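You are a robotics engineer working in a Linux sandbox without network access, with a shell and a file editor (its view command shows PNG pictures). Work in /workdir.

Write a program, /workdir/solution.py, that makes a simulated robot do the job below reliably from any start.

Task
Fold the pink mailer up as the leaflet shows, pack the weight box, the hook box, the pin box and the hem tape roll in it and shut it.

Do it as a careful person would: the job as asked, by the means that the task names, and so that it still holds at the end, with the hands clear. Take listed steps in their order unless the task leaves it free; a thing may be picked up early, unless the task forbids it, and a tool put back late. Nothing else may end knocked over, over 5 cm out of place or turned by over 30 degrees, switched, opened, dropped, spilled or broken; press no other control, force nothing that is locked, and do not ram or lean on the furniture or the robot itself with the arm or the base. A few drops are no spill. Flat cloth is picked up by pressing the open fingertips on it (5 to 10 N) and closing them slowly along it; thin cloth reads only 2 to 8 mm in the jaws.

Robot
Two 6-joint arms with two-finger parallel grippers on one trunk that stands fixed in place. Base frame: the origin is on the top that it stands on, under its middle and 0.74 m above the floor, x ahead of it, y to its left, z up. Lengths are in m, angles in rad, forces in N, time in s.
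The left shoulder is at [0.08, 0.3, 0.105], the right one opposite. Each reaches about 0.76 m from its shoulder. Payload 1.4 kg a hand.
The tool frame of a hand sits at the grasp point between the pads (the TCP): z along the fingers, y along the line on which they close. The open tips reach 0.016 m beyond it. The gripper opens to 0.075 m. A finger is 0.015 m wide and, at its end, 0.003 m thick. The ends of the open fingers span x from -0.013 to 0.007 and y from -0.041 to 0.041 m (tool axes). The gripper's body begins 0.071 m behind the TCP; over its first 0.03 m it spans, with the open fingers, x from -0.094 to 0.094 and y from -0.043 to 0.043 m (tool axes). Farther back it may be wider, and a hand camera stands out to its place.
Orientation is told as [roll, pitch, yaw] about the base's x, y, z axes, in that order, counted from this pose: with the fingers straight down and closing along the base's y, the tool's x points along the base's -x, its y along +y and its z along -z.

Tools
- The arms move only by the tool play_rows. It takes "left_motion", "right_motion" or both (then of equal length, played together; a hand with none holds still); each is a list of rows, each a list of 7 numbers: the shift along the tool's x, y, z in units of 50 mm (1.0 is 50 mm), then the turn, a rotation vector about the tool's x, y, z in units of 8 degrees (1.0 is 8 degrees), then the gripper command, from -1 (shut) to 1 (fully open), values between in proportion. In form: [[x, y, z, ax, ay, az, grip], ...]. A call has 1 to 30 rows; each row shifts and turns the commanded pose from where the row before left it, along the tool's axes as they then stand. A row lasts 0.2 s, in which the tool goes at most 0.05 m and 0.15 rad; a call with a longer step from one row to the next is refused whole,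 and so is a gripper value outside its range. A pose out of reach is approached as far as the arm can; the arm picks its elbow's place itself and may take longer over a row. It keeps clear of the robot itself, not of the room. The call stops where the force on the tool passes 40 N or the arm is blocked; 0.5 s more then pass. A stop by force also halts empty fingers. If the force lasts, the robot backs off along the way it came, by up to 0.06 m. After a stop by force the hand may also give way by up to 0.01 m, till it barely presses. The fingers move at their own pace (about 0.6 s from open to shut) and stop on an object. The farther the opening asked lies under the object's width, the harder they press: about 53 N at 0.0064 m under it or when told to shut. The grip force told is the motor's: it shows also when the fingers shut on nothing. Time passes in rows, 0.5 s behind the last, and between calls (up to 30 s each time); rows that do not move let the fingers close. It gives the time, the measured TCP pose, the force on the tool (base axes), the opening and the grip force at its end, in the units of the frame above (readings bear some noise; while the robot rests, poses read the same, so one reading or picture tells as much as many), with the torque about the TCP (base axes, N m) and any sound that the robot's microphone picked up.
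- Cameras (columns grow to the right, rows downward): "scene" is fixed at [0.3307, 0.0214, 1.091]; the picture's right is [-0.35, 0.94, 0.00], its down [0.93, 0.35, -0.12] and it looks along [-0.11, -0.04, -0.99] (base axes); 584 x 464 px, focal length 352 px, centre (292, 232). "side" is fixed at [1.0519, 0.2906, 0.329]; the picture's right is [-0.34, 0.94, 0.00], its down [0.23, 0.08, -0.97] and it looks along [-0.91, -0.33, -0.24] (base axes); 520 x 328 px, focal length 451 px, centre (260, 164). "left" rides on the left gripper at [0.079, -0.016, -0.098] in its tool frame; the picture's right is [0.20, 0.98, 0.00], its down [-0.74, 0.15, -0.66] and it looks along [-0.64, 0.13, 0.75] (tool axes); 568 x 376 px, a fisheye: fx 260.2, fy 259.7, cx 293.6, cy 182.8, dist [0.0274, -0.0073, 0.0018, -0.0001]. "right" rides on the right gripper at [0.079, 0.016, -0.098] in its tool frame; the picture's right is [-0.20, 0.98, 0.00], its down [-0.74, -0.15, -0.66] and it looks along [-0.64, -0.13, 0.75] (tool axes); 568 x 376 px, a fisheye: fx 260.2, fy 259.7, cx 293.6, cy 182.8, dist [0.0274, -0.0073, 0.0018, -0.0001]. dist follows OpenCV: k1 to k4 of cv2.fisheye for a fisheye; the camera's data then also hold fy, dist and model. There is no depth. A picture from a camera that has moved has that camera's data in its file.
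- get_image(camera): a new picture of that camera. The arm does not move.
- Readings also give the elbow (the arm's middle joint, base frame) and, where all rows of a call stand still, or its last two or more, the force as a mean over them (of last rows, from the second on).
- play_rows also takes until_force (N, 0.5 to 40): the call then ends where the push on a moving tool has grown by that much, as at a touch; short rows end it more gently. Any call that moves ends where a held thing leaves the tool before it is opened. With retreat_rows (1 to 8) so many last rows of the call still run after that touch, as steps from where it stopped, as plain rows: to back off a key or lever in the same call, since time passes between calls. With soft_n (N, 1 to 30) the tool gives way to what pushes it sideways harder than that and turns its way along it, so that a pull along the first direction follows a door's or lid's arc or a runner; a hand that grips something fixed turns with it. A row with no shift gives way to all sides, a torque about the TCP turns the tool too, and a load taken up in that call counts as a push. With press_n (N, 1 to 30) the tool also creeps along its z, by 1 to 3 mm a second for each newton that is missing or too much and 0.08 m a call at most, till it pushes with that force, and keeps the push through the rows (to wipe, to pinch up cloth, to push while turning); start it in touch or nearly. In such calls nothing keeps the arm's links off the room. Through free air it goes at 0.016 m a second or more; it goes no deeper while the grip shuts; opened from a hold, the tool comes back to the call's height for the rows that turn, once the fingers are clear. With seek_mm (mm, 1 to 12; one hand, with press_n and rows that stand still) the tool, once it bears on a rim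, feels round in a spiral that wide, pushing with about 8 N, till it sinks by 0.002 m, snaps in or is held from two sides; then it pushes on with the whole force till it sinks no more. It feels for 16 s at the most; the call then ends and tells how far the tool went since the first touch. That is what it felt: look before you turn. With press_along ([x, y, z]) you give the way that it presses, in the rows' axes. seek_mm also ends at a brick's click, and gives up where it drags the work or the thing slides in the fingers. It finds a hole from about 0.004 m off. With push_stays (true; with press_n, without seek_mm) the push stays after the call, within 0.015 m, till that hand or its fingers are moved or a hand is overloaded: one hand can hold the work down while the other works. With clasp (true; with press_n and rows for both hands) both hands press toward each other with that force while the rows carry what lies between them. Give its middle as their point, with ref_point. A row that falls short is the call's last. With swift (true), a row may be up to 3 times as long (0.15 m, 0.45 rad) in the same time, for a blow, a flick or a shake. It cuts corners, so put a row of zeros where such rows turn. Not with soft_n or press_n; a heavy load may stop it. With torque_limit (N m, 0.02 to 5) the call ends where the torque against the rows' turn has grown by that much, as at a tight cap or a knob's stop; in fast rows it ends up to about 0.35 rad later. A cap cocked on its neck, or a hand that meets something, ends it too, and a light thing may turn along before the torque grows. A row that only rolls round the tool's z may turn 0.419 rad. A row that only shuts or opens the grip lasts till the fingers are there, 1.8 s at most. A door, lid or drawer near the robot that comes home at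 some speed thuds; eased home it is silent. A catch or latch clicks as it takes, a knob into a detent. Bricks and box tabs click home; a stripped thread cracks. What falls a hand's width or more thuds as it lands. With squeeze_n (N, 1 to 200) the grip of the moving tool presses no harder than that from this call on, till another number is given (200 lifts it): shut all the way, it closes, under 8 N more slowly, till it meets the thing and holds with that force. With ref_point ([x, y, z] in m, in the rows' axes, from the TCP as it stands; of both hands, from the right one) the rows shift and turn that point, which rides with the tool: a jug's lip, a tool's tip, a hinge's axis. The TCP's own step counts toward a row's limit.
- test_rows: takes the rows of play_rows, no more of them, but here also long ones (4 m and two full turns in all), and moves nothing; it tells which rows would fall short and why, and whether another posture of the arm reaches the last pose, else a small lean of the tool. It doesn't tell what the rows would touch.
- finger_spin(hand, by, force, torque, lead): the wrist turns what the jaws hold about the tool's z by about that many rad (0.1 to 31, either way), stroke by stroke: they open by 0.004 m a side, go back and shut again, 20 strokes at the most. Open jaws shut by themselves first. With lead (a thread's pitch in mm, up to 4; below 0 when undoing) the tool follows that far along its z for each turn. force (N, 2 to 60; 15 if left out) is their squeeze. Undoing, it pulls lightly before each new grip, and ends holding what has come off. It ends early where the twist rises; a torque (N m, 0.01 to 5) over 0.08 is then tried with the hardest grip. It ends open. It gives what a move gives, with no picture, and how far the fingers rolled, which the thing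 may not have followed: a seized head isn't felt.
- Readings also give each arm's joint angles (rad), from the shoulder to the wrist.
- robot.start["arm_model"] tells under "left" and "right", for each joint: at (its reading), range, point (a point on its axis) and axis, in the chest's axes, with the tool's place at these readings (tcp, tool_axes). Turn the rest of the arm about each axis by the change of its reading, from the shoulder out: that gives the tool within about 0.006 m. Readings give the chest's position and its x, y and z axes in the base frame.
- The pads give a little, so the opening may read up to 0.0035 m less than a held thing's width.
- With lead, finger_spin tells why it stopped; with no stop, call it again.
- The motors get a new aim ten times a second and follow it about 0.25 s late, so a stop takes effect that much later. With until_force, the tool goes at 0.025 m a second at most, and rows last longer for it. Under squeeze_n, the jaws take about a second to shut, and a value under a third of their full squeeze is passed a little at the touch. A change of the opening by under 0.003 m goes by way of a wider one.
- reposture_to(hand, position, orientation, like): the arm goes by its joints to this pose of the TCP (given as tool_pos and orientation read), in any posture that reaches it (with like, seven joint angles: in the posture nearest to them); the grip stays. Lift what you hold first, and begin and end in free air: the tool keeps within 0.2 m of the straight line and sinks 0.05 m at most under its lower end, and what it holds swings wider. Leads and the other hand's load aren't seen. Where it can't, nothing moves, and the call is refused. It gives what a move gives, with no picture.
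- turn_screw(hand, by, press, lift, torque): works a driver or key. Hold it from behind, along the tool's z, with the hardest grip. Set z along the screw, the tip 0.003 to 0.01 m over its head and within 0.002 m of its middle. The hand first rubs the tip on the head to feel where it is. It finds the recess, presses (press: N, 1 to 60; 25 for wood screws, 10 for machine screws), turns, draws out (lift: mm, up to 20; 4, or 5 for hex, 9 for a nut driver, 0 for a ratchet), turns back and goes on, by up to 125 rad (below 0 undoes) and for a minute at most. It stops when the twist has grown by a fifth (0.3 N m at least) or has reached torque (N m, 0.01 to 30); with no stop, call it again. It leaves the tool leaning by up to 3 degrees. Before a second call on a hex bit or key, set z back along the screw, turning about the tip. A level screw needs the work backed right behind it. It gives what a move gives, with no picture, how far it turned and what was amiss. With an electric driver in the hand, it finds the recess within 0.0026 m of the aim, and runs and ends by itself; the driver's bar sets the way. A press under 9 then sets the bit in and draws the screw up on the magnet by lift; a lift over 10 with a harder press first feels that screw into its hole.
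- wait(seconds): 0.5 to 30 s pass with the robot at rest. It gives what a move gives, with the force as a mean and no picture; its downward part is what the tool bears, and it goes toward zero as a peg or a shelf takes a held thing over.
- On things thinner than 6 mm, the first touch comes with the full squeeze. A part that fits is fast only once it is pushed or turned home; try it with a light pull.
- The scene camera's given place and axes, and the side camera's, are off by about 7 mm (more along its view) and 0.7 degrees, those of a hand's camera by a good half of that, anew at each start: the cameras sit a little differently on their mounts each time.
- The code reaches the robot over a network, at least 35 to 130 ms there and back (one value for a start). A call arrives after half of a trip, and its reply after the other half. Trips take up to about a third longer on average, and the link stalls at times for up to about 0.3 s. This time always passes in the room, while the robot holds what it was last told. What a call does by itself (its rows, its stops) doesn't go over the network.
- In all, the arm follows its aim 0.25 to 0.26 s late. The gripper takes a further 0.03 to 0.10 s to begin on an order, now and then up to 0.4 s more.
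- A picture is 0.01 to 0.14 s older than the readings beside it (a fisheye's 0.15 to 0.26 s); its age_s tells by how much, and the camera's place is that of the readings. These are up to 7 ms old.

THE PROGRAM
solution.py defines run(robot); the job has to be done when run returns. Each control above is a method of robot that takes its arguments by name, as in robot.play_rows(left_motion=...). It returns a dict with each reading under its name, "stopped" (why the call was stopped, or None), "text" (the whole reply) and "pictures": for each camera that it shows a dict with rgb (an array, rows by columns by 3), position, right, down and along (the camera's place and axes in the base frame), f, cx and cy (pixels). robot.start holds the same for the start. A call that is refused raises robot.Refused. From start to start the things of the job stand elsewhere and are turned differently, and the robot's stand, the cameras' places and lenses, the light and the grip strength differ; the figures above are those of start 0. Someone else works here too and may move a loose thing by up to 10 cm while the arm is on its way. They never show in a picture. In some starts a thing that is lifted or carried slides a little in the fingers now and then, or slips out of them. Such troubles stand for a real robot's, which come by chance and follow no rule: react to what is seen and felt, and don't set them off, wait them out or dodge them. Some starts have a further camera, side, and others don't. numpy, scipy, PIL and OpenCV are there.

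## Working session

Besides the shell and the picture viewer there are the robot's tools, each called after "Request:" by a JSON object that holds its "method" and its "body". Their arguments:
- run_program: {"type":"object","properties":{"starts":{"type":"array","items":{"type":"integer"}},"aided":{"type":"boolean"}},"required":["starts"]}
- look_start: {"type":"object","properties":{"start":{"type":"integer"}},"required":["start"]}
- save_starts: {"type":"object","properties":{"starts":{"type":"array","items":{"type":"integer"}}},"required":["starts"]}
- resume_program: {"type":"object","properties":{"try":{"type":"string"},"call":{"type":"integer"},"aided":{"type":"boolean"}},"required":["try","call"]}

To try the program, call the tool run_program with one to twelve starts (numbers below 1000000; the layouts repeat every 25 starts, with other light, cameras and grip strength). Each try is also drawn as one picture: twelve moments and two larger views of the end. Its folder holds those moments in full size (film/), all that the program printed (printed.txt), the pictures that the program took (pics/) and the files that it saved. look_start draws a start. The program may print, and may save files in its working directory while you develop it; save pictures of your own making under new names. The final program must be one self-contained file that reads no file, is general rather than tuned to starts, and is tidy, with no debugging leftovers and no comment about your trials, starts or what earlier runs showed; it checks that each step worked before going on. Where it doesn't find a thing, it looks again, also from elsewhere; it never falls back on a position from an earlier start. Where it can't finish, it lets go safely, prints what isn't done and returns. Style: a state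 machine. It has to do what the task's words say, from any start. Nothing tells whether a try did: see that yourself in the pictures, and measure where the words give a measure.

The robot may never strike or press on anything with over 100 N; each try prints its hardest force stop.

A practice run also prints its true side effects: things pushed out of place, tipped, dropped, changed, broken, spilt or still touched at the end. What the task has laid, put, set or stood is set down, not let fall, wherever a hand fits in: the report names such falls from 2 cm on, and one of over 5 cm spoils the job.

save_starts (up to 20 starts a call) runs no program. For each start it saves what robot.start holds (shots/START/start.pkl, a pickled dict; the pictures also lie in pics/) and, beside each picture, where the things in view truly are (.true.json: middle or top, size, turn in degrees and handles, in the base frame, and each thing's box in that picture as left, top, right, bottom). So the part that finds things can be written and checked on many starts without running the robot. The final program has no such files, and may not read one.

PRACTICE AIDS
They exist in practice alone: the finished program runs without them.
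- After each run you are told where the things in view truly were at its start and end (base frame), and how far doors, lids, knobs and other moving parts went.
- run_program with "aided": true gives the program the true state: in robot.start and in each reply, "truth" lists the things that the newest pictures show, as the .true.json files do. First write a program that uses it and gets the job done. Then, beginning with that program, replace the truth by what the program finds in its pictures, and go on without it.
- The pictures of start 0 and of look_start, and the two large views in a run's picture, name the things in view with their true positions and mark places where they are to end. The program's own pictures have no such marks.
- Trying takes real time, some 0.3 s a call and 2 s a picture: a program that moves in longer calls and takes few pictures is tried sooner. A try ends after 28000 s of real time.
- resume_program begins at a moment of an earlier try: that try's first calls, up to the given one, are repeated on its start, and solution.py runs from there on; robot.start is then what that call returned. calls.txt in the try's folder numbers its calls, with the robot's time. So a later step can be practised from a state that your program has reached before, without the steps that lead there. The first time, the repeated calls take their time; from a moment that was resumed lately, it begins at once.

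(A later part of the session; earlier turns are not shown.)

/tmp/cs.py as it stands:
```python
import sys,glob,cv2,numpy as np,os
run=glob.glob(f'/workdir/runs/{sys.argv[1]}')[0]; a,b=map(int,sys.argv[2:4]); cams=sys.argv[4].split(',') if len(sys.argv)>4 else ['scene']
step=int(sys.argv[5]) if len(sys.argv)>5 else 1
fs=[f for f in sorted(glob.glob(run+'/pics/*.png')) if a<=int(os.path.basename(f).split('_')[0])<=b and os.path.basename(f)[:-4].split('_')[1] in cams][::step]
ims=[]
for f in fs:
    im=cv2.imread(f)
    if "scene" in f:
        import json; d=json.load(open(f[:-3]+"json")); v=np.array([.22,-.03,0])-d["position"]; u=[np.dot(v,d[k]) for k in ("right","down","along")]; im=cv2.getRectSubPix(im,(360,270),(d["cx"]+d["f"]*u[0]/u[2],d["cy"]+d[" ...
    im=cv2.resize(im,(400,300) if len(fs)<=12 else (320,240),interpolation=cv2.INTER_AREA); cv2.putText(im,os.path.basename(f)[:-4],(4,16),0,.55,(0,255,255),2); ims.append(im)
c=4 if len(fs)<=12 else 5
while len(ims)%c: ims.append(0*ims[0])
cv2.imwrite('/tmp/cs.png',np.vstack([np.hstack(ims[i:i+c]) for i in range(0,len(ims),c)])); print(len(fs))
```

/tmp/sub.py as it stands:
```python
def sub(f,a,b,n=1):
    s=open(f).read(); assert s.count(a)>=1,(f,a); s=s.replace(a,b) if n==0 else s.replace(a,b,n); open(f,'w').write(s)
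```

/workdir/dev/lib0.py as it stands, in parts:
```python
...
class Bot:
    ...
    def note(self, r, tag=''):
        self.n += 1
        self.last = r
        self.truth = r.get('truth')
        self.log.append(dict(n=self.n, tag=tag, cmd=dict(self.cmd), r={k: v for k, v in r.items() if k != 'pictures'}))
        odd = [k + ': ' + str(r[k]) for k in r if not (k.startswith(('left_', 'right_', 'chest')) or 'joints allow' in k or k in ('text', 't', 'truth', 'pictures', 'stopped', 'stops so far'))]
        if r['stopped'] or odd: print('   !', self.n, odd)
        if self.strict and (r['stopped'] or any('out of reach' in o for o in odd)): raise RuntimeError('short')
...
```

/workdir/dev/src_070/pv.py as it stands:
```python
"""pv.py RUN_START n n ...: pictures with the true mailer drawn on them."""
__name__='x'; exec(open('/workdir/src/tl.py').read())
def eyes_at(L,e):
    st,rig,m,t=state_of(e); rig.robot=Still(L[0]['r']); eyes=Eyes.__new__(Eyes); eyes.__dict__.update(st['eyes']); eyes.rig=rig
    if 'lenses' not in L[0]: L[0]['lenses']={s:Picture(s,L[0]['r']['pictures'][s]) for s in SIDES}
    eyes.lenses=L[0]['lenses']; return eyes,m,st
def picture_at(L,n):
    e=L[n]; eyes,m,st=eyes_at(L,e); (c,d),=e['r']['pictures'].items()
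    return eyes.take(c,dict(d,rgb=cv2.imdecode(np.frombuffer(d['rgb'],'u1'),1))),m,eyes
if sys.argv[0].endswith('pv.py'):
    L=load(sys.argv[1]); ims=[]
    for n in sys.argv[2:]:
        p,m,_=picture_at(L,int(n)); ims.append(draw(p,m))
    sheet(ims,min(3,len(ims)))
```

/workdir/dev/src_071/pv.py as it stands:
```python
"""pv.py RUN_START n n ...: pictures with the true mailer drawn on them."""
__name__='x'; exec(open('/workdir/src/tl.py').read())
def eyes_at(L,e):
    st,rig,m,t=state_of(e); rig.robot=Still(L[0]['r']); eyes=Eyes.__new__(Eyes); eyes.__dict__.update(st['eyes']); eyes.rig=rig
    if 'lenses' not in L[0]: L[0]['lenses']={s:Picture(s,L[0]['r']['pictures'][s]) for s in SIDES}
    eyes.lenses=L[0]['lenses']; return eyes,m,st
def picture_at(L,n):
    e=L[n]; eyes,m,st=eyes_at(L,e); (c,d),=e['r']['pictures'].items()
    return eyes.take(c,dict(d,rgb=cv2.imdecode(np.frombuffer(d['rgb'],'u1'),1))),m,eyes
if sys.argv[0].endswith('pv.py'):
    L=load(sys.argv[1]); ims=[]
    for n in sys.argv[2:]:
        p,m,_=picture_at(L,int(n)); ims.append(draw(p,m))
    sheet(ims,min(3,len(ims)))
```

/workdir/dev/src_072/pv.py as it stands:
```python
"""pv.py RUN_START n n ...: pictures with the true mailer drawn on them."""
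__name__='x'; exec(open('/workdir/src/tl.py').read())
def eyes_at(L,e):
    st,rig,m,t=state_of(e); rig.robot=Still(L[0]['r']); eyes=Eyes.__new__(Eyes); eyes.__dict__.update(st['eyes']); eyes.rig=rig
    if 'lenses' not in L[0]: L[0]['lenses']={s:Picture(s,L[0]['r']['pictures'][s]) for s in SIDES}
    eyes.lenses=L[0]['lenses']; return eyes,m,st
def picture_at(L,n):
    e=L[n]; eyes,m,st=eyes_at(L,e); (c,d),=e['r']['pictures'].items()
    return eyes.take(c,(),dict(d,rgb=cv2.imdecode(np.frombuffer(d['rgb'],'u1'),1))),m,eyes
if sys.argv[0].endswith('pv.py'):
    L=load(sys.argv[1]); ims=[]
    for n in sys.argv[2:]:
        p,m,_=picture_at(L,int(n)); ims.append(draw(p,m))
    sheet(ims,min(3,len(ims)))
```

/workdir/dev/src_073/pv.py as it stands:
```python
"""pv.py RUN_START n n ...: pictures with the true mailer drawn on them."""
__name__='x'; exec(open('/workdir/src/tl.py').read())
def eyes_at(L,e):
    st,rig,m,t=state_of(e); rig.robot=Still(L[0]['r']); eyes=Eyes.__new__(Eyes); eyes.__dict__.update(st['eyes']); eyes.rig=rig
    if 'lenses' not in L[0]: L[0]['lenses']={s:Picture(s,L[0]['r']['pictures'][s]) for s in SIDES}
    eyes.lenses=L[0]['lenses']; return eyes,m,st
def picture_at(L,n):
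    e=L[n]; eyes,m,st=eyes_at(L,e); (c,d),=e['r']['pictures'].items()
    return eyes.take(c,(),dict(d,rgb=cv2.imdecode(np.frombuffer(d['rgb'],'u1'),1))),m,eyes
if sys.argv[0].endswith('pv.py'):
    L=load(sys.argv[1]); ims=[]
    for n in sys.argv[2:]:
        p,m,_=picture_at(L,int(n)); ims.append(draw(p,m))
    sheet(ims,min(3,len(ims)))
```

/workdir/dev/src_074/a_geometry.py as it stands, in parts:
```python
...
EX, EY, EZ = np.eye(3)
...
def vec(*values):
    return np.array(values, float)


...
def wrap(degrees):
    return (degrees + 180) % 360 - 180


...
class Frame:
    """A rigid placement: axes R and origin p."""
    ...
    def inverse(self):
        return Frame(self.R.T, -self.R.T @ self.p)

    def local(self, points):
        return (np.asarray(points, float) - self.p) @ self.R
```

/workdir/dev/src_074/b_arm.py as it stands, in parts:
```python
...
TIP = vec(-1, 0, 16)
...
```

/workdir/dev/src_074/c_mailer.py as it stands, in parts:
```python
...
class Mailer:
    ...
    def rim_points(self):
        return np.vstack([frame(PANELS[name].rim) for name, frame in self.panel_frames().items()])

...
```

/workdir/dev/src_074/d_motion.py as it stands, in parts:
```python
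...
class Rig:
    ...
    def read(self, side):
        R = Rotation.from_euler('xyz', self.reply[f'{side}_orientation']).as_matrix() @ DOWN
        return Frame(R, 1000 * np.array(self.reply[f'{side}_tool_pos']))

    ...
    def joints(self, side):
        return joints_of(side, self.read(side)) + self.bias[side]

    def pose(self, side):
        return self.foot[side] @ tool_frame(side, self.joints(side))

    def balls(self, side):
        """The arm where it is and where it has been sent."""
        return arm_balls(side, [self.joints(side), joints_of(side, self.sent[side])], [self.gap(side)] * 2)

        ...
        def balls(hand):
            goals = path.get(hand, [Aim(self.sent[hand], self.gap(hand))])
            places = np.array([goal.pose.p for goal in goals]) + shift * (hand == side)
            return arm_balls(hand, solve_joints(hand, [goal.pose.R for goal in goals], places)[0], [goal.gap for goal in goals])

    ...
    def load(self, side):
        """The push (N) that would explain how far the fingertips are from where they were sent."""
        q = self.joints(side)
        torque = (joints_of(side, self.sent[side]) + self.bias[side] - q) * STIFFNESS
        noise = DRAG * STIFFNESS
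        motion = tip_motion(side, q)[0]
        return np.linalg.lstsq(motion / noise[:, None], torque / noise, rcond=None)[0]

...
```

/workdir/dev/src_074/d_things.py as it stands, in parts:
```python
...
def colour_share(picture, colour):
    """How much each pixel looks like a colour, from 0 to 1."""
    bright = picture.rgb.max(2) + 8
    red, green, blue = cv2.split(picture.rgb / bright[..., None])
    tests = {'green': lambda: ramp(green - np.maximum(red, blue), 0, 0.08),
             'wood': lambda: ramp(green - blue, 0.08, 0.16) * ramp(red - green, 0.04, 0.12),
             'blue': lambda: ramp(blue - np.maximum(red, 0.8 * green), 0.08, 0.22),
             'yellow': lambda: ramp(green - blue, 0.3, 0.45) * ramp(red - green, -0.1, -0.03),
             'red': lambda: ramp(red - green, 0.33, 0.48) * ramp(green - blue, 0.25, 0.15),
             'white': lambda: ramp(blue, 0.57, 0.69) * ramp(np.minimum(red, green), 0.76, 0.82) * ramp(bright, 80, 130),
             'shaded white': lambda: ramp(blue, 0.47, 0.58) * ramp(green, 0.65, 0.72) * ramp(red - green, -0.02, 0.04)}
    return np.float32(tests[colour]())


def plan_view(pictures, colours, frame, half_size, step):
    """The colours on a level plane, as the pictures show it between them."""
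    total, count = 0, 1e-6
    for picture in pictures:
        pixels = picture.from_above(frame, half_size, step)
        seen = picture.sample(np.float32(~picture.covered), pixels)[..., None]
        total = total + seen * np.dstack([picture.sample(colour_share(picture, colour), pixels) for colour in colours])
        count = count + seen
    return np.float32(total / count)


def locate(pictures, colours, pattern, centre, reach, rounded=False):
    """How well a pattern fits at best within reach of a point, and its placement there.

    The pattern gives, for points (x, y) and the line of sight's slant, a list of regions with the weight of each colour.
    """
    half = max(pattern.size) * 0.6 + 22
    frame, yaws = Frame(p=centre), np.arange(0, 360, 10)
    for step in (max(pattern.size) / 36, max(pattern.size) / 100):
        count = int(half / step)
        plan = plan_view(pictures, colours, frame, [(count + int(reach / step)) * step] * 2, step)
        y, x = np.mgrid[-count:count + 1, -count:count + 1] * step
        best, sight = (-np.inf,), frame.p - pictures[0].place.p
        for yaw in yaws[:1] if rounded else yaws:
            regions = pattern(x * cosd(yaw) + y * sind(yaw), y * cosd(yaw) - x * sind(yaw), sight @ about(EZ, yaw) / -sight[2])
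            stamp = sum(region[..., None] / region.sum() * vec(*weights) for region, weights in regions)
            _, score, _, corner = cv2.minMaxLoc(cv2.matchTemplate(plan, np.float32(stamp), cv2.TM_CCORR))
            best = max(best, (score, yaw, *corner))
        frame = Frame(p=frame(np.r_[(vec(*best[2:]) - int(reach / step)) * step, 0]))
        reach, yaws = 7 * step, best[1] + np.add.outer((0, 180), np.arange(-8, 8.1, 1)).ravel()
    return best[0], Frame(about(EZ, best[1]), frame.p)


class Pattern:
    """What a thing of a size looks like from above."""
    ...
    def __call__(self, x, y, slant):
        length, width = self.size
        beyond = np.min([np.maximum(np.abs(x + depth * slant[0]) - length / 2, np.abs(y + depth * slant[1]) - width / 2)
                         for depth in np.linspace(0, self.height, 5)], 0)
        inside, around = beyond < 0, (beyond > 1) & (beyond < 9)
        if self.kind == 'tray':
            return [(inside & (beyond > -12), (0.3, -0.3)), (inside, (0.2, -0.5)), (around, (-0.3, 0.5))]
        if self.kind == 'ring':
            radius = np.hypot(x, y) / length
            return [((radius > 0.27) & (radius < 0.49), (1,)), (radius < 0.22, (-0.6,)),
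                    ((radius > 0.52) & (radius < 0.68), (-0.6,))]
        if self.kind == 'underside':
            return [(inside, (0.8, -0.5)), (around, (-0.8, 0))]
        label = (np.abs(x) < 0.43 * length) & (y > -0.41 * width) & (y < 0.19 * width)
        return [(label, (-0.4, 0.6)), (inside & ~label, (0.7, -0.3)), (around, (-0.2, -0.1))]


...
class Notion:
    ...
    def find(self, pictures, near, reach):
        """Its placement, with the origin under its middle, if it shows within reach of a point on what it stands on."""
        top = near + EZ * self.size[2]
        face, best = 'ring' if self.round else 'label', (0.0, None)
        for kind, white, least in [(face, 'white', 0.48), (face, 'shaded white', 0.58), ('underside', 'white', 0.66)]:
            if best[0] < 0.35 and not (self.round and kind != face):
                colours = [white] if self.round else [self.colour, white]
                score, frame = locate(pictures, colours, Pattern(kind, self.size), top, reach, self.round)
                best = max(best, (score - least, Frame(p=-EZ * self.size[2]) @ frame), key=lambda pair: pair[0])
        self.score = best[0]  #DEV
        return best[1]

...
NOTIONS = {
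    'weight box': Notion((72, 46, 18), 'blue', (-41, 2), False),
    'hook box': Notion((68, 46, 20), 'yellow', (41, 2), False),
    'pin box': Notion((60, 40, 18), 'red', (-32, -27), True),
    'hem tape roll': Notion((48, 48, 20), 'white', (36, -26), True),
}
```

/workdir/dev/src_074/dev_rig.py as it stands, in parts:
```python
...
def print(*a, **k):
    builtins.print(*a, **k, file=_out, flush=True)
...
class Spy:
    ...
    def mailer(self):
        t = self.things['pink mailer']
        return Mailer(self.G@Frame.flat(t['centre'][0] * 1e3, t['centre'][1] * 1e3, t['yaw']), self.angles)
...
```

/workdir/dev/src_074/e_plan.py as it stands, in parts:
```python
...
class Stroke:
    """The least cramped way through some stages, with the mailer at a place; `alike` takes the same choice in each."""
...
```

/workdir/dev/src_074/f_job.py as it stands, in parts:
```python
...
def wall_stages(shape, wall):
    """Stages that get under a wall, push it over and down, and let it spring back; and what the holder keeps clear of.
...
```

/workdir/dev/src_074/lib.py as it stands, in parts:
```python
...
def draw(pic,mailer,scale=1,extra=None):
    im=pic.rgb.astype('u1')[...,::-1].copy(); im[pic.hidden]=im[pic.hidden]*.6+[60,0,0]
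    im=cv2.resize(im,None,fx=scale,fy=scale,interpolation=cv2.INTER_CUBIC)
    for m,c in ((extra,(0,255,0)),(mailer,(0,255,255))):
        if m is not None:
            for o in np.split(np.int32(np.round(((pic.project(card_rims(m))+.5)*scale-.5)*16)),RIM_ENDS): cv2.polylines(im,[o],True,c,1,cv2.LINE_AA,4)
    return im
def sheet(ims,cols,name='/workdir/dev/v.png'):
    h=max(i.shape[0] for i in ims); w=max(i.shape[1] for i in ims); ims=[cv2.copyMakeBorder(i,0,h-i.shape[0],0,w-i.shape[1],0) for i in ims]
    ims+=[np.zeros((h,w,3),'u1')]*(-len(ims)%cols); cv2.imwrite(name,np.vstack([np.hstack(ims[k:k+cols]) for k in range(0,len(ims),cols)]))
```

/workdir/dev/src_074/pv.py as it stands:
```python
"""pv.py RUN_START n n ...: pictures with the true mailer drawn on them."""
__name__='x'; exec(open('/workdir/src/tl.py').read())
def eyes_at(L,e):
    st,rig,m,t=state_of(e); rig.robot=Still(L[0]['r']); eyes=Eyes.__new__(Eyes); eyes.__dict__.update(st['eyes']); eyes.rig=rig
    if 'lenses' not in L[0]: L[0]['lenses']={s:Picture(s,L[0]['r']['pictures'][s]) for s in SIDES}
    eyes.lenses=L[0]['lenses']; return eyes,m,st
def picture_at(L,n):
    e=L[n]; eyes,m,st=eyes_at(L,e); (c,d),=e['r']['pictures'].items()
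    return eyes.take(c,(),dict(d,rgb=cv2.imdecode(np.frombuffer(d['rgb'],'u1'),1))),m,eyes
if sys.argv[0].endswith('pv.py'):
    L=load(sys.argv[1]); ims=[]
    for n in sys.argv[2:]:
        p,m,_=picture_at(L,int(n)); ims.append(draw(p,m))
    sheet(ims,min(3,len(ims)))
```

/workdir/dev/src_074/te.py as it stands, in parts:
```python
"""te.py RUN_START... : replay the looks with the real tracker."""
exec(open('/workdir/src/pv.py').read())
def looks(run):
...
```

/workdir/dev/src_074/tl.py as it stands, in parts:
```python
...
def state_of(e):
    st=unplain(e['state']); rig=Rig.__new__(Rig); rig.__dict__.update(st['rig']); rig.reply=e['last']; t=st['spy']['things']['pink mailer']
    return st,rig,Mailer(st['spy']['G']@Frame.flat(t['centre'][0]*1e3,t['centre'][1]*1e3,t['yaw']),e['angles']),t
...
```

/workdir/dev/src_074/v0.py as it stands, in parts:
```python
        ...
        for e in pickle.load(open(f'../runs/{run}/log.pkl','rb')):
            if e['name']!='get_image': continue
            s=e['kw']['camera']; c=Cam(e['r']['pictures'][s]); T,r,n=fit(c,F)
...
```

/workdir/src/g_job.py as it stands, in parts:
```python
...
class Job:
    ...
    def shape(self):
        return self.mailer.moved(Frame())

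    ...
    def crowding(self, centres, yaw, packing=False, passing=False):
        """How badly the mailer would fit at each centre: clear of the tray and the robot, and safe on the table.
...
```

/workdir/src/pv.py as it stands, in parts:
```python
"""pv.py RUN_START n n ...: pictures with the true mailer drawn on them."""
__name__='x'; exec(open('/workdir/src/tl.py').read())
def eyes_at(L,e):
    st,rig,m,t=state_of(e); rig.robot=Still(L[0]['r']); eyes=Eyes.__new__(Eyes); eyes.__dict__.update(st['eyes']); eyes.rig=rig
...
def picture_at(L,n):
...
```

View /workdir/dev/v.png

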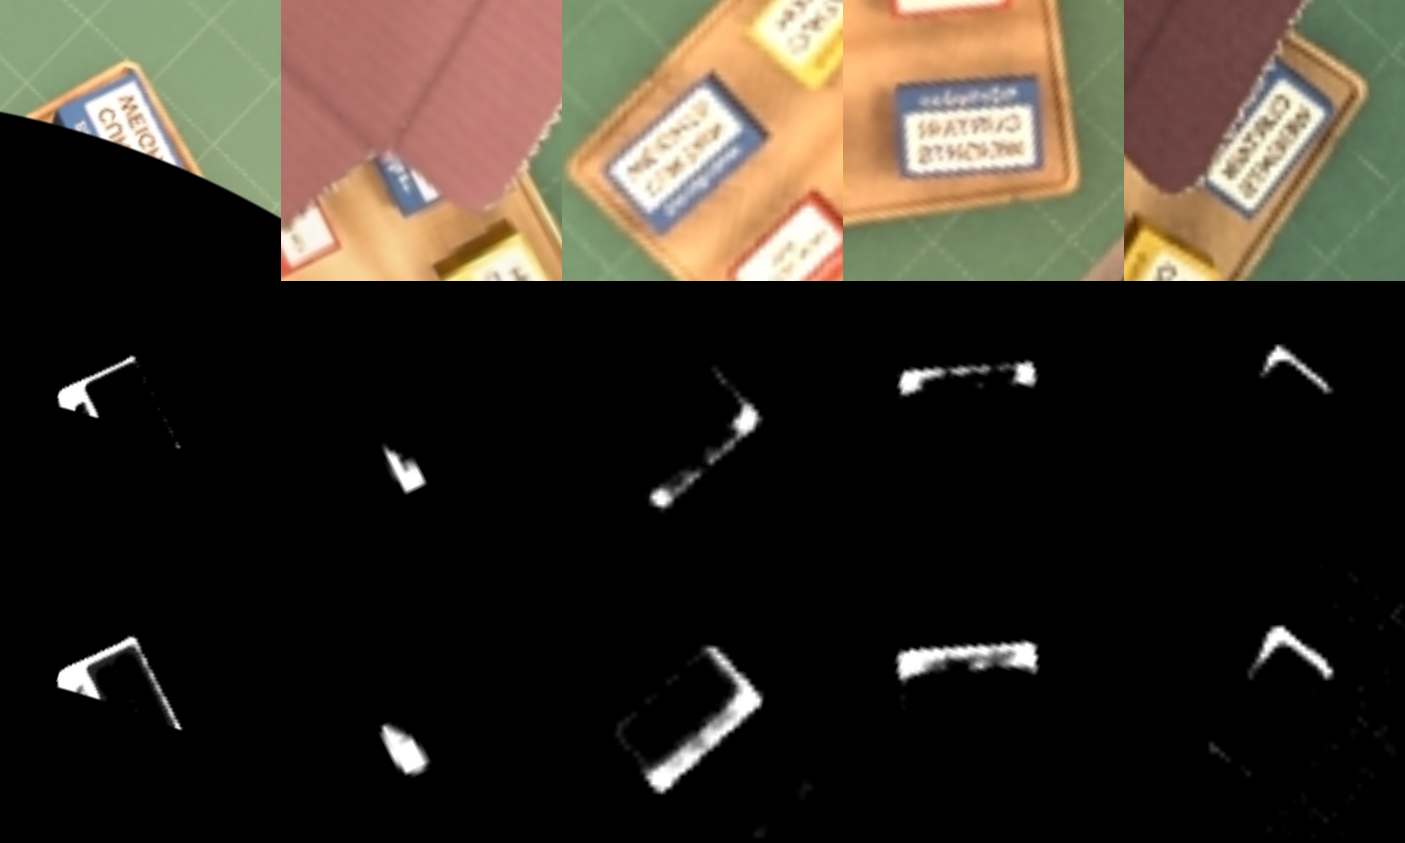

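```bash
cd /workdir/src; cat > /tmp/e1.py <<'EOF'
import sys; sys.path.insert(0,'/tmp')
from sub import sub
sub('d_things.py',"0.8 * green), 0.08, 0.22)","0.8 * green), 0.03, 0.17)")
sub('d_things.py',"[(label, (-0.4, 0.6)), (inside & ~label, (0.7, -0.3)), (around, (-0.2, -0.1))]","[(label, (-0.5, 0.32)), (inside & ~label, (1.0, -0.2)), (around, (-0.4, -0.1))]")
sub('d_things.py','''        face, best = 'ring' if self.round else 'label', (0.0, None)
        for kind, white, least in [(face, 'white', 0.48), (face, 'shaded white', 0.58), ('underside', 'white', 0.66)]:
            if best[0] < 0.35 and not (self.round and kind != face):
                colours = [white] if self.round else [self.colour, white]
''','''        looks = ([('ring', ['white'], 0.48), ('ring', ['shaded white'], 0.58)] if self.round else
                 [('label', [self.colour, 'white'], 0.38), ('underside', [self.colour, 'white'], 0.66)])
        best = 0.0, None
        for kind, colours, least in looks:
            if best[0] < 0.3:
''')
EOF
python3 /tmp/e1.py; cat > /tmp/st2.py <<'EOF'
import sys; args=sys.argv[1:]; sys.argv=['x']; __name__='x'; exec(open('/workdir/src/pv.py').read())
new=Pattern.__call__
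def old(self,x,y,s):
    r=new(self,x,y,s); return [(a,w) for (a,_),w in zip(r,[(-.4,.6),(.7,-.3),(-.2,-.1)])] if self.kind=='label' else r
D=[]
for run in args:
    L=load(run); seen9=0; seen0=0; out=[]
    for e in L:
        if e['name']!='get_image': continue
        st,rig,m,t=state_of(e); c=next(iter(e['r']['pictures'])); k=st['spy']['number']
        if c=='scene' and k==9 and not seen9: seen9=1
        elif c=='scene' and e['n'] in range(40,47) and not seen0: seen0=1
        elif not(10<=k<=14 and c=='left'): continue
        p=None; tip=rig.pose('left')(TIP)
        for name,N in NOTIONS.items():
            th=st['spy']['things'].get(name)
            if not th or N.round: continue
            P=st['spy']['G'](np.array(th['centre'])*1e3); inside=(abs(m.frame.local(P)[:2])<(98,64)).all()
            if P[2]>20 or th['tilt']>5 or c!='scene' and np.linalg.norm((P-tip)[:2])>60: continue
            if p is None: p,_,_=picture_at(L,e['n'])
            near=np.r_[P[:2]+(20,-15),P[2]-N.size[2]/2]; Pattern.__call__=new
            f=N.find([p],near,150 if c=='scene' else 120); s=N.score
            if f is None:
                if not inside: out.append(f"{e['n']}{c[0]} {name[:4]} MISS")
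                continue
            d=np.linalg.norm((f.p-P)[:2])
            if d>13: out.append(f"{e['n']}{c[0]} {name[:4]} WRONG {d:.0f} {s:.2f} {'in'*bool(inside)}")
            elif c=='left' and not inside:
                Pattern.__call__=old; _,g=locate([p],[N.colour,'white'],Pattern('label',N.size),near+EZ*N.size[2],60); D.append([*(g.inverse()@f).p[:2],wrap(2*(g.yaw-f.yaw))/2,s])
    print(run,out)
D=np.array(D); print(len(D),D.mean(0),D.std(0),abs(D).max(0),D[:,3].min())
EOF
(OMP_NUM_THREADS=1 python3 /tmp/st2.py $(grep ^073 /tmp/rl) & OMP_NUM_THREADS=1 python3 /tmp/st2.py $(grep ^074 /tmp/rl); wait)
```

```text
073_100 ['45s hook WRONG 14 0.47 ', '45s pin  WRONG 13 0.36 ']
074_100 ['45s hook WRONG 14 0.47 ', '45s pin  WRONG 13 0.36 ']
074_106 ['44s weig MISS', '44s hook WRONG 14 0.48 ', '44s pin  WRONG 200 0.07 ']
073_103 ['353s weig MISS', '353s pin  WRONG 104 0.02 ']
073_106 ['44s weig MISS', '44s hook WRONG 14 0.48 ', '44s pin  WRONG 200 0.07 ']
074_108 []
073_107 ['322l pin  WRONG 40 0.08 in']
074_115 ['340l pin  WRONG 40 0.19 in']
073_108 ['332s pin  MISS']
074_117 ['45s weig WRONG 20 0.43 ', '45s hook WRONG 20 0.44 ', '45s pin  WRONG 21 0.52 ', '335s hook MISS']
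073_112 []
074_118 ['45s weig WRONG 18 0.17 ', '45s hook WRONG 17 0.41 ', '45s pin  WRONG 16 0.42 ', '345s weig MISS', '345s pin  MISS']
073_113 ['299s weig MISS', '299s pin  WRONG 126 0.09 ']
073_114 ['43s weig MISS']
073_115 []
074_126 ['44s weig WRONG 20 0.41 ', '44s hook WRONG 20 0.27 ', '44s pin  WRONG 17 0.37 ', '317s weig MISS', '317s pin  WRONG 125 0.16 ', '349l weig MISS', '349l pin  MISS', '364l weig MISS', '364l pin  MISS', '378l weig MISS', '378l pin  MISS', '381l weig MISS', '381l pin  MISS', '384l weig MISS', '384l pin  MISS']
073_116 []
074_128 ['45s hook WRONG 14 0.40 ', '45s pin  WRONG 13 0.59 ']
073_117 ['45s weig WRONG 20 0.43 ', '45s hook WRONG 20 0.44 ', '45s pin  WRONG 21 0.52 ', '328s hook MISS']
074_132 ['44s weig MISS', '44s pin  MISS']
073_118 ['45s weig WRONG 18 0.17 ', '45s hook WRONG 17 0.41 ', '45s pin  WRONG 16 0.42 ', '335s weig MISS', '335s pin  MISS']
32 [ 0.   0.  -0.1  0.5] [0.2 0.2 0.4 0.1] [0.7 0.7 1.  0.7] 0.2886561107635498
074_134 ['346s weig MISS', '346s hook MISS', '346s pin  MISS', '403l hook WRONG 18 0.30 in']
074_136 ['44s weig MISS', '44s hook WRONG 19 0.54 ', '44s pin  WRONG 20 0.29 ']
074_137 []
39 [ 0.1  0.  -0.2  0.5] [0.3 0.2 0.4 0.1] [1.  1.  1.  0.6] 0.2817739200592041
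```

```bash
cd /workdir/src; cat > /tmp/e1.py <<'EOF'
import sys; sys.path.insert(0,'/tmp')
from sub import sub
sub('d_things.py',"[(label, (-0.5, 0.32)), (inside & ~label, (1.0, -0.2)), (around, (-0.4, -0.1))]",'''[(label, (-0.4, 0.6)), (inside & ~label, (0.75, -0.15)), (around, (-0.3, -0.1))]

    def score(self, fits):
        """All regions' fits as one; a label counts only together with the box's colour round it."""
        return 2 * np.sqrt(np.maximum(fits[:2], 0).prod(0)) + fits[2] if self.kind == 'label' else sum(fits)''')
sub('d_things.py','''            stamp = sum(region[..., None] / region.sum() * vec(*weights) for region, weights in regions)
            _, score, _, corner = cv2.minMaxLoc(cv2.matchTemplate(plan, np.float32(stamp), cv2.TM_CCORR))
''','''            stamps = [np.float32(region[..., None] / region.sum() * vec(*weights)) for region, weights in regions]
            _, score, _, corner = cv2.minMaxLoc(pattern.score([cv2.matchTemplate(plan, stamp, cv2.TM_CCORR) for stamp in stamps]))
''')
sub('d_things.py','''        looks = ([('ring', ['white'], 0.48), ('ring', ['shaded white'], 0.58)] if self.round else
                 [('label', [self.colour, 'white'], 0.38), ('underside', [self.colour, 'white'], 0.66)])
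        best = 0.0, None
        for kind, colours, least in looks:
            if best[0] < 0.3:
''','''        face, best = 'ring' if self.round else 'label', (0.0, None)
        for kind, white, least in [(face, 'white', 0.48), (face, 'shaded white', 0.58), ('underside', 'white', 0.66)]:
            if best[0] < 0.3 and not (self.round and kind != face):
                colours = [white] if self.round else [self.colour, white]
''')
EOF
python3 /tmp/e1.py; sed -i 's/if d>13:/if d>(13 if c=="left" else 25):/' /tmp/st2.py; sed -i 's/Pattern.__call__=old; _,g=/Pattern.__call__=old; sc=Pattern.score; Pattern.score=lambda s,f:sum(f); _,g=/; s/; D.append/; Pattern.score=sc; D.append/' /tmp/st2.py
(OMP_NUM_THREADS=1 python3 /tmp/st2.py $(grep ^073 /tmp/rl) & OMP_NUM_THREADS=1 python3 /tmp/st2.py $(grep ^074 /tmp/rl); wait)
```

```text
074_100 ['304s weig MISS']
073_100 []
074_106 ['44s weig MISS', '44s pin  WRONG 200 0.05 ']
073_103 ['353s weig MISS', '353s pin  MISS']
073_106 ['44s weig MISS', '44s pin  WRONG 200 0.05 ']
074_108 []
073_107 []
074_115 []
073_108 ['332s pin  MISS']
074_117 ['335s hook MISS']
073_112 []
074_118 ['345s weig MISS', '345s pin  MISS']
073_113 ['299s weig MISS', '299s pin  MISS']
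073_114 ['43s weig MISS']
073_115 []
074_126 ['317s weig MISS', '317s pin  MISS', '349l weig MISS', '349l pin  MISS', '364l weig MISS', '364l pin  MISS', '378l weig MISS', '378l pin  MISS', '381l weig MISS', '381l pin  MISS', '384l weig MISS', '384l pin  MISS']
073_116 []
074_128 []
073_117 ['328s hook MISS']
074_132 ['44s weig MISS', '44s pin  MISS']
073_118 ['335s weig MISS', '335s hook MISS', '335s pin  MISS']
32 [ 0.  -0.  -0.   0.5] [0.2 0.2 0.3 0.1] [0.7 0.7 1.  0.6] 0.2866788101196289
074_134 ['346s weig MISS', '346s hook MISS', '346s pin  MISS', '403l hook WRONG 18 0.29 in']
074_136 ['44s weig MISS']
074_137 ['45s weig MISS', '423l hook WRONG 14 0.21 in']
39 [ 0.1  0.  -0.1  0.5] [0.3 0.2 0.3 0.1] [1.  1.  1.  0.6] 0.28239073276519777
```

```bash
cd /workdir/src; python3 tl.py 074_136 44 106 fw,lfe,rfe lr | cut -c1-190; grep -n "calls\|play_rows" ../runs/074_start136/calls.txt | sed -n '1,3p' | cut -c1-200
```

```text
45 142 84 89  fw=0 lfe=-0 rfe=-0 | l 0 -10 27 (199 -191 157) F 1 -42 207 g0 | r -368 -203 180 (0 0 0) F -1 1 3 g75  
48 142 84 89  fw=0 lfe=0 rfe=0 | l 0 -10 1 (-3 -2 25) F 2 -1 19 g0 | r -369 -203 180 (1 0 0) F -1 1 3 g75  
49 171 83 89  fw=0 lfe=0 rfe=0 | l 1 -25 1 (0 44 -3) F -2 5 -15 g0 | r -369 -174 180 (1 0 0) F -1 1 3 g75  
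52 202 82 89  fw=0 lfe=0 rfe=0 | l 1 -41 1 (1 52 -3) F -1 0 -3 g0 | r -367 -144 182 (1 0 -1) F 0 1 3 g75  
55 234 80 89  fw=0 lfe=0 rfe=0 | l -1 -62 1 (5 64 -3) F -1 1 3 g0 | r -366 -113 183 (1 0 -1) F 0 1 3 g75  
58 238 81 89  fw=0 lfe=0 rfe=0 | l -2 -63 1 (4 30 -3) F -1 -3 -5 g0 | r -367 -109 183 (1 0 -1) F 0 1 3 g75  
61 237 81 89  fw=0 lfe=0 rfe=0 | l -2 -60 1 (5 16 -3) F 0 -4 -7 g0 | r -367 -110 183 (1 0 -1) F 0 1 3 g75  
62 237 81 89  fw=0 lfe=0 rfe=0 | l 10 -45 27 (-7 0 -29) F -4 -3 -23 g0 | r -367 -110 183 (1 0 -1) F 0 1 3 g75  
66 237 81 89  fw=0 lfe=0 rfe=0 | l 10 -42 28 (-1 1 0) F 0 0 3 g0 | r -360 -113 187 (-6 5 -7) F -2 0 0 g75  
67 237 81 89  fw=0 lfe=0? rfe=0 | l 35 24 29 (-23 -65 -1) F 3 -7 -33 g0 | r -360 -113 188 (1 0 1) F 0 1 2 g75  
70 237 81 89  fw=0 lfe=0? rfe=0 | l 32 25 27 (0 0 -2) F -1 -1 -1 g0 | r -360 -113 188 (1 0 1) F 0 1 2 g75  
71 238 80 89  fw=0 lfe=0? rfe=0 | l 37 26 -3 (-5 0 29) F 18 23 46 g0 | r -359 -112 188 (1 1 1) F 0 1 2 g75  
72 238 80 89  fw=0 lfe=0 rfe=0 | l 37 26 -3 (-1 -2 1) F -2 -2 -15 g0 | r 50 -149 28 (-409 37 161) F -190 -17 25 g0  
75 238 80 89  fw=138 lfe=-5 rfe=-5 | l 37 27 -3 (-1 -2 1) F -2 -3 -15 g0 | r 46 -28 35 (3 -120 -12) F -55 -4 31 g0  
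76 237 80 89  fw=150 lfe=-48 rfe=-48 | l 32 22 1 (4 2 -3) F -1 -2 -15 g0 | r 53 -22 29 (-4 -10 11) F -36 11 28 g0  STOP
77 237 80 89  fw=150 lfe=-48 rfe=-48 | l 32 22 1 (0 0 0) F 0 0 0 g0 | r 53 -22 29 (0 0 0) F 0 0 0 g0  
78 237 80 89  fw=150 lfe=-48 rfe=-48 | l 22 18 7 (10 3 -5) F 3 2 2 g24 | r 52 -22 29 (0 0 0) F 0 0 0 g0  
79 237 80 89  fw=150 lfe=-48 rfe=-48 | l 22 18 7 (10 3 -5) F 0 -1 -3 g24 | r 52 -22 29 (0 0 0) F 0 0 0 g0  
80 237 80 89  fw=151 lfe=-47 rfe=-47 | l 54 36 43 (-22 -14 -42) F -32 -39 -69 g24 | r 51 -22 28 (1 -1 1) F 1 0 0 g0  
81 237 80 89  fw=151 lfe=-47 rfe=-47 | l 54 36 43 (-3 -4 3) F 1 1 3 g24 | r 51 -22 28 (1 -1 1) F 1 0 0 g0  
82 237 80 89  fw=151 lfe=-46 rfe=-46 | l 54 36 43 (-3 -4 3) F 0 1 3 g24 | r 54 -24 31 (-1 2 -2) F 1 0 0 g24  
83 237 80 89  fw=151 lfe=-46 rfe=-46 | l 54 36 43 (-3 -4 3) F 0 1 3 g24 | r 54 -24 31 (-1 2 -2) F 1 0 -1 g24  
84 226 77 89  fw=127 lfe=-34 rfe=-34 | l 57 25 44 (-3 -4 3) F 0 1 3 g24 | r 10 -28 52 (46 -6 -22) F 27 1 -20 g24  
88 225 77 89  fw=126 lfe=-34 rfe=-34 | l 207 -118 184 (-149 136 -137) F -102 -112 -295 g24 | r 12 -27 55 (8 -7 10) F 0 -1 4 g24  
89 230 52 84  fw=86 lfe=-34 rfe=-34 | l 241 -92 184 (-2 0 4) F 0 1 6 g24 | r -319 -148 200 (367 122 -136) F 112 -98 -265 g24  
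93 230 52 84  fw=86 lfe=-34 rfe=-34 | l -45 -32 67 (284 -60 121) F 16 -15 -31 g40 | r -318 -149 203 (1 -1 -12) F 1 -2 8 g24  
96 236 52 85  fw=76 lfe=-27 rfe=-34 | l -45 -24 17 (-6 8 54) F -1 2 27 g0 | r -321 -137 203 (1 0 -13) F 1 -2 8 g24  
97 239 52 86  fw=74 lfe=-27 rfe=-34 | l -48 -54 29 (-4 28 -2) F -4 0 -1 g0 | r -324 -129 203 (1 0 -13) F 1 -2 7 g24  
98 247 50 87  fw=69 lfe=-27 rfe=-34 | l -47 -45 29 (-5 -5 7) F 0 0 2 g24 | r -325 -115 203 (1 0 -13) F 1 -2 7 g24  
99 247 50 87  fw=69 lfe=-27 rfe=-34 | l -53 -53 77 (0 4 -41) F -2 -3 -17 g24 | r -325 -115 203 (1 0 -13) F 1 -2 7 g24  
103 247 50 87  fw=69 lfe=-27 rfe=-34 | l 235 -88 185 (-287 23 -96) F -86 -72 -250 g24 | r -327 -116 206 (2 0 -13) F 2 -2 7 g24  
2:2 3.5 s play_rows
5:5 6.7 s play_rows
9:9 13.8 s play_rows
```

```bash
cd /workdir/src; grep -h -A5 'fold up the front' ../runs/07[0-4]_start{11,16,36,41,61,66,86,91,111,116,136}/out.txt 2>/dev/null | grep -E 'press|stroke right' | cut -c1-200; cat > /tmp/fw.py <<'EOF'
import sys; sys.argv=['x']; __name__='x'; exec(open('/workdir/src/pv.py').read())
L=load('074_136'); st,rig,m,t=state_of(L[66]); job=Job.__new__(Job); job.__dict__.update(st['job']); job.rig=rig
print(job.mailer.frame.p,job.mailer.frame.yaw,job.edge.p,job.edge.yaw)
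stages,holding=wall_stages(job.shape,'front wall')
for dy in (20,0,-20,-40,-60,-80,-100):
    F=Frame(p=(0,dy,0))@job.mailer.frame
    work=Stroke(rig,stages,F,job.room); hold=Stroke(rig,[holding],F,job.room,work.balls(slice(4,-3))); w2=Stroke(rig,stages,F,job.room,hold.balls())
    print(dy,round(work.cost),work.note[:60],'| hold',round(hold.cost),hold.note,'| again',round(w2.cost),w2.note[:50], 'crowd',job.crowding(F.p[None],F.yaw).round(), np.linalg.norm(F(job.shape.rim_points())[:,:2],axis=1).min().round())
EOF
python3 /tmp/fw.py
```

```text
   press 57 57 24>-29 c-125
   stroke right 127 0 0 6 3 1 0 2 10 24 20 6 2 0 0 48>126 c108 | 60>135 c97 | 60>135 c141 | 60>135 c-179 | 60>135 c-156 | 60>135 c-142 | 48>108 c-135 | 48>108 c-153 | 48>90 c-158
   press 52 52 24>-29 c-125
   stroke right 133 0 0 8 4 1 0 2 12 45 34 9 0 0 0 48>126 c108 | 60>135 c97 | 60>135 c141 | 60>135 c-179 | 48>144 c170 | 60>135 c-179 | 60>135 c-156 | 60>135 c-179 | 60>135 c141 | 48>126 c143
   press 37 37 24>-59 c19
   in ['fold_wall', 'press', 'move', 'play']
   press 35 35 24>-59 c19
   stroke right 209 0 0 7 3 1 0 0 7 154 18 6 0 0 0 48>126 c108 | 60>135 c97 | 60>135 c141 | 60>135 c-179 | 60>135 c-156 | 60>135 c-142 | 60>135 c-130 | 48>126 c-131 | 36>112 c-130
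   press 53 53 24>-59 c19
   stroke right 272 0 0 6 3 1 0 1 8 215 18 7 0 0 0 48>125 c108 | 60>134 c97 | 60>134 c140 | 60>134 c-179 | 60>134 c-157 | 60>134 c-142 | 60>134 c-157 | 60>134 c-142 | 48>125 c-148 | 36>112 c-151
   press 28 28 24>-59 c19
   stroke right 386 0 0 7 6 3 1 5 96 137 11 9 1 0 0 60>119 c152 | 60>119 c-179 | 60>119 c-162 | 60>74 c-142 | 60>89 c-145 | 48>89 c-159 | 48>71 c-161
[235.9  81.1   0. ] 90.10695110194332 [310.7  81.7   0. ] 89.50321752191022Traceback (most recent call last):
  File "/tmp/fw.py", line 7, in <module>
    work=Stroke(rig,stages,F,job.room); hold=Stroke(rig,[holding],F,job.room,work.balls(slice(4,-3))); w2=Stroke(rig,stages,F,job.room,hold.balls())
  File "/workdir/src/e_plan.py", line 119, in __init__
    self.note = ' '.join(str(round(c[k])) for c, k in zip(costs, self.chain)) + ' ' + ' | '.join(d for d,_ in __import__('itertools').groupby(describe(a.pose.R) for a in self.aims))  #DEV
                                                                                      ~~~~~~~~~~^^^^^^^^^^^^^^^^^^^^^^^^^^^^^^^^^^^^^^^^^^^^^^^^^^^^^^^^^^^^^^^^^^^^^^^^^^^^^^^^^^^^^
  File "/workdir/src/e_plan.py", line 119, in <genexpr>
    self.note = ' '.join(str(round(c[k])) for c, k in zip(costs, self.chain)) + ' ' + ' | '.join(d for d,_ in __import__('itertools').groupby(describe(a.pose.R) for a in self.aims))  #DEV
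                                                                                                              ~~~~~~~~~~~~~~~~~~~~~~~~~~~~~~~^^^^^^^^^^^^^^^^^^^^^^^^^^^^^^^^^^^^^^^
  File "/workdir/src/e_plan.py", line 119, in <genexpr>
    self.note = ' '.join(str(round(c[k])) for c, k in zip(costs, self.chain)) + ' ' + ' | '.join(d for d,_ in __import__('itertools').groupby(describe(a.pose.R) for a in self.aims))  #DEV
                                                                                                                                              ^^^^^^^^
NameError: name 'describe' is not defined
```

```bash
cd /workdir/src; grep -n -B1 -A1 'blocked' ../runs/074_start136/calls.txt | cut -c1-100; python3 /tmp/cs.py 074_start136 60 110 scene,left,right
```

```text
21
```

View /tmp/cs.png

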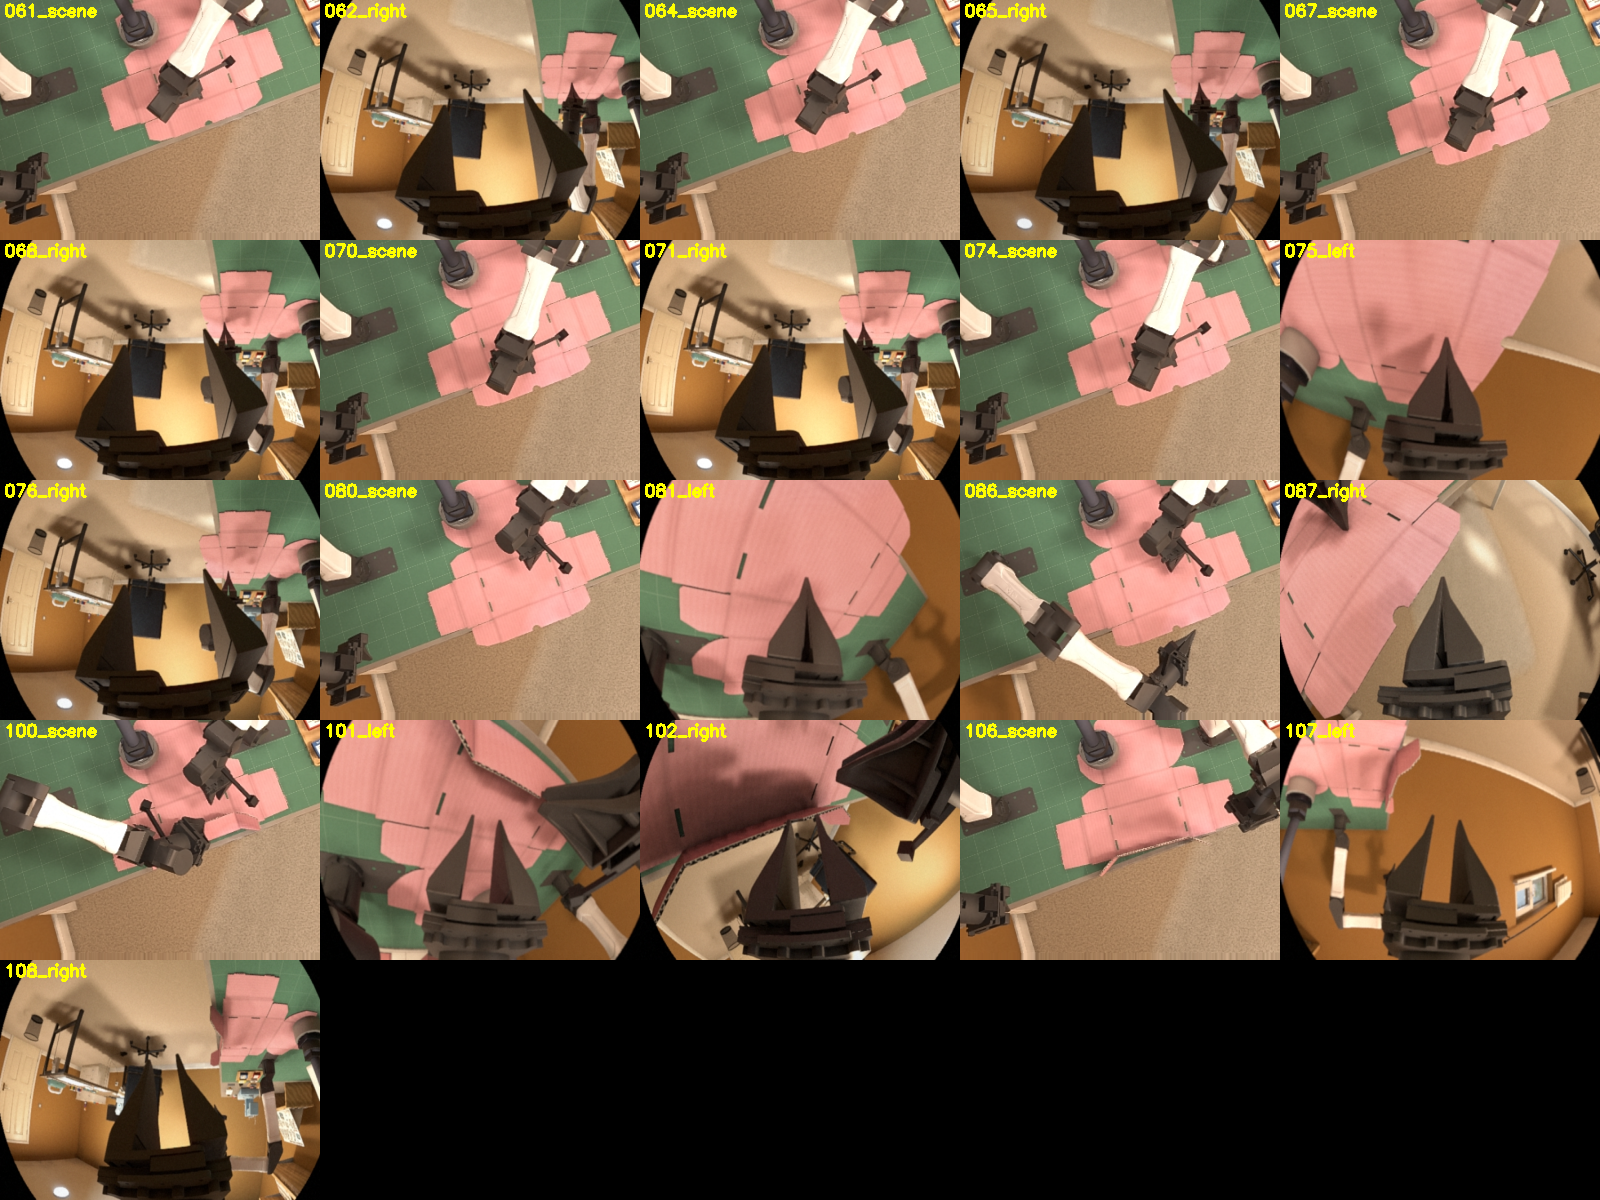

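```bash
cd /workdir/src; grep -n "def describe" -A4 *.py | head; sed -i '1a describe=lambda R:"%d>%d"%(np.degrees(np.arccos(-R[2,2])),np.degrees(np.arctan2(R[1,2],R[0,2])))' /tmp/fw.py; python3 /tmp/fw.py; python3 tl.py 074_136 176 184 bw,rbe,lid lr | cut -c1-170
```

```text
dev_rig.py:76:def describe(R):
dev_rig.py-77-    z = R[:, 2]
dev_rig.py-78-    return '%d>%d c%d' % (round(np.degrees(np.arccos(-z[2]))), np.degrees(np.arctan2(z[1], z[0])), np.degrees(np.arctan2(R[1, 0], R[0, 0])))
[235.9  81.1   0. ] 90.10695110194332 [310.7  81.7   0. ] 89.50321752191022
177 242 4 -56  bw=71 lid=-25? rbe=-1? | l -61 -69 29 (4 2 6) F 1 1 0 g2 | r 292 -77 202 (-206 51 -122) F -32 64 -155 g0  
180 215 -34 -75  bw=71 lid=-25? rbe=-1? | l -59 -71 30 (-2 26 4) F -1 6 -1 g2 | r 272 58 207 (0 2 -14) F -1 3 6 g0  
184 215 -34 -75  bw=71? lid=-25? rbe=-1 | l -59 -69 29 (3 0 5) F 0 0 1 g2 | r 185 87 70 (87 -26 118) F 65 27 46 g0  Traceback (most recent call last):
  File "/tmp/fw.py", line 9, in <module>
    print(dy,round(work.cost),work.note[:60],'| hold',round(hold.cost),hold.note,'| again',round(w2.cost),w2.note[:50], 'crowd',job.crowding(F.p[None],F.yaw).round(), np.linalg.norm(F(job.shape.rim_points())[:,:2],axis=1).min().round())
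                                                                                                                                ~~~~~~~~~~~~^^^^^^^^^^^^^^^^^
  File "/workdir/src/g_job.py", line 191, in crowding
    robot = np.minimum(np.linalg.norm(raised[..., :2], axis=-1).min(1) - POST_RADIUS, block_gaps(raised, 0, FEET))
                       ~~~~~~~~~~~~~~~~~~~~~~~~~~~~~~~~~~~~~~~~~~~~^^^
    return umr_minimum(a, axis, None, out, keepdims, initial, where)
ValueError: zero-size array to reduction operation minimum which has no identity
```

```bash
cd /workdir/src; grep -n "joint 4" ../runs/074_start136/calls.txt | cut -c1-80; cat > /tmp/be.py <<'EOF'
import sys; sys.argv=['x']; __name__='x'; exec(open('/workdir/src/pv.py').read())
L=load('074_136')
for n in (183,184,202,203,206,207,208,209,210,211,212,215,216,217,218,219,220,221):
    e=L[n]; st,rig,m,t=state_of(e); print(n,e['name'],np.round(rig.joints('right'),2).tolist(), str({k:v for k,v in e['r'].items() if 'reach' in k})[:150], m.frame.local(rig.pose('right')(TIP)).round(), e['angles']['right back ear'], e['angles']['back wall'])
ims=[draw(*picture_at(L,n)[:2]) for n in range(204,224) if L[n]['name']=='get_image' and 'left' not in L[n]['r']['pictures']]
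sheet(ims[:6],3)
EOF
python3 /tmp/be.py
```

```text
183 get_image [-0.15, -0.14, 1.62, 1.42, -0.56, -1.49] {} [272.  58. 207.] -1.1 70.8
184 play_rows [0.02, 0.64, 1.41, 1.53, -0.62, -0.04] {'right hand out of reach, approached as far as the arm can': 'row 17 (row 17: joint 4 at its end (1 is at the shoulder); short by 0.01 m and 0.122 ra [185.  87.  70.] -1.1 70.8
202 play_rows [-0.26, -0.22, 1.7, 1.42, -0.63, -1.65] {} [282.  44. 203.] -1.1 70.5
203 get_image [-0.26, -0.22, 1.7, 1.42, -0.63, -1.65] {} [282.  44. 203.] -1.1 70.5
206 play_rows [0.1, 0.68, 1.56, 1.35, -0.64, 0.13] {} [151.  79.  28.] 1.3 70.5
207 get_image [0.1, 0.68, 1.56, 1.35, -0.64, 0.13] {} [151.  79.  28.] 1.3 70.5
208 get_image [0.1, 0.68, 1.56, 1.35, -0.64, 0.13] {} [151.  79.  28.] 1.3 70.5
209 play_rows [0.76, -0.5, 2.68, 0.1, -0.08, -0.28] {} [71. 45. 45.] 2.5 71.0
210 wait [0.76, -0.5, 2.68, 0.11, -0.08, -0.28] {} [71. 45. 45.] 2.5 71.0
211 play_rows [0.69, -0.65, 2.52, 0.45, -0.14, -0.33] {} [91. 29. 93.] 2.5 71.0
212 get_image [0.69, -0.65, 2.52, 0.45, -0.14, -0.33] {} [91. 29. 93.] 2.5 71.0
215 play_rows [0.08, 0.65, 1.6, 1.35, -0.64, 0.13] {} [154.  73.  30.] 2.5 71.0
216 get_image [0.08, 0.65, 1.6, 1.35, -0.64, 0.13] {} [154.  73.  30.] 2.5 71.0
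217 get_image [0.08, 0.65, 1.6, 1.35, -0.64, 0.13] {} [154.  73.  30.] 2.5 71.0
218 play_rows [0.75, -0.6, 2.71, 0.17, -0.1, -0.29] {} [77. 31. 49.] 2.8 71.0
219 play_rows [0.92, -0.33, 2.48, 0.32, 0.19, -0.22] {} [69. 47. 46.] 2.8 71.0
220 wait [0.92, -0.33, 2.48, 0.32, 0.19, -0.22] {} [69. 47. 46.] 2.8 71.0
221 play_rows [0.88, -0.47, 2.35, 0.63, 0.16, -0.24] {} [92. 27. 92.] 2.8 71.0
```

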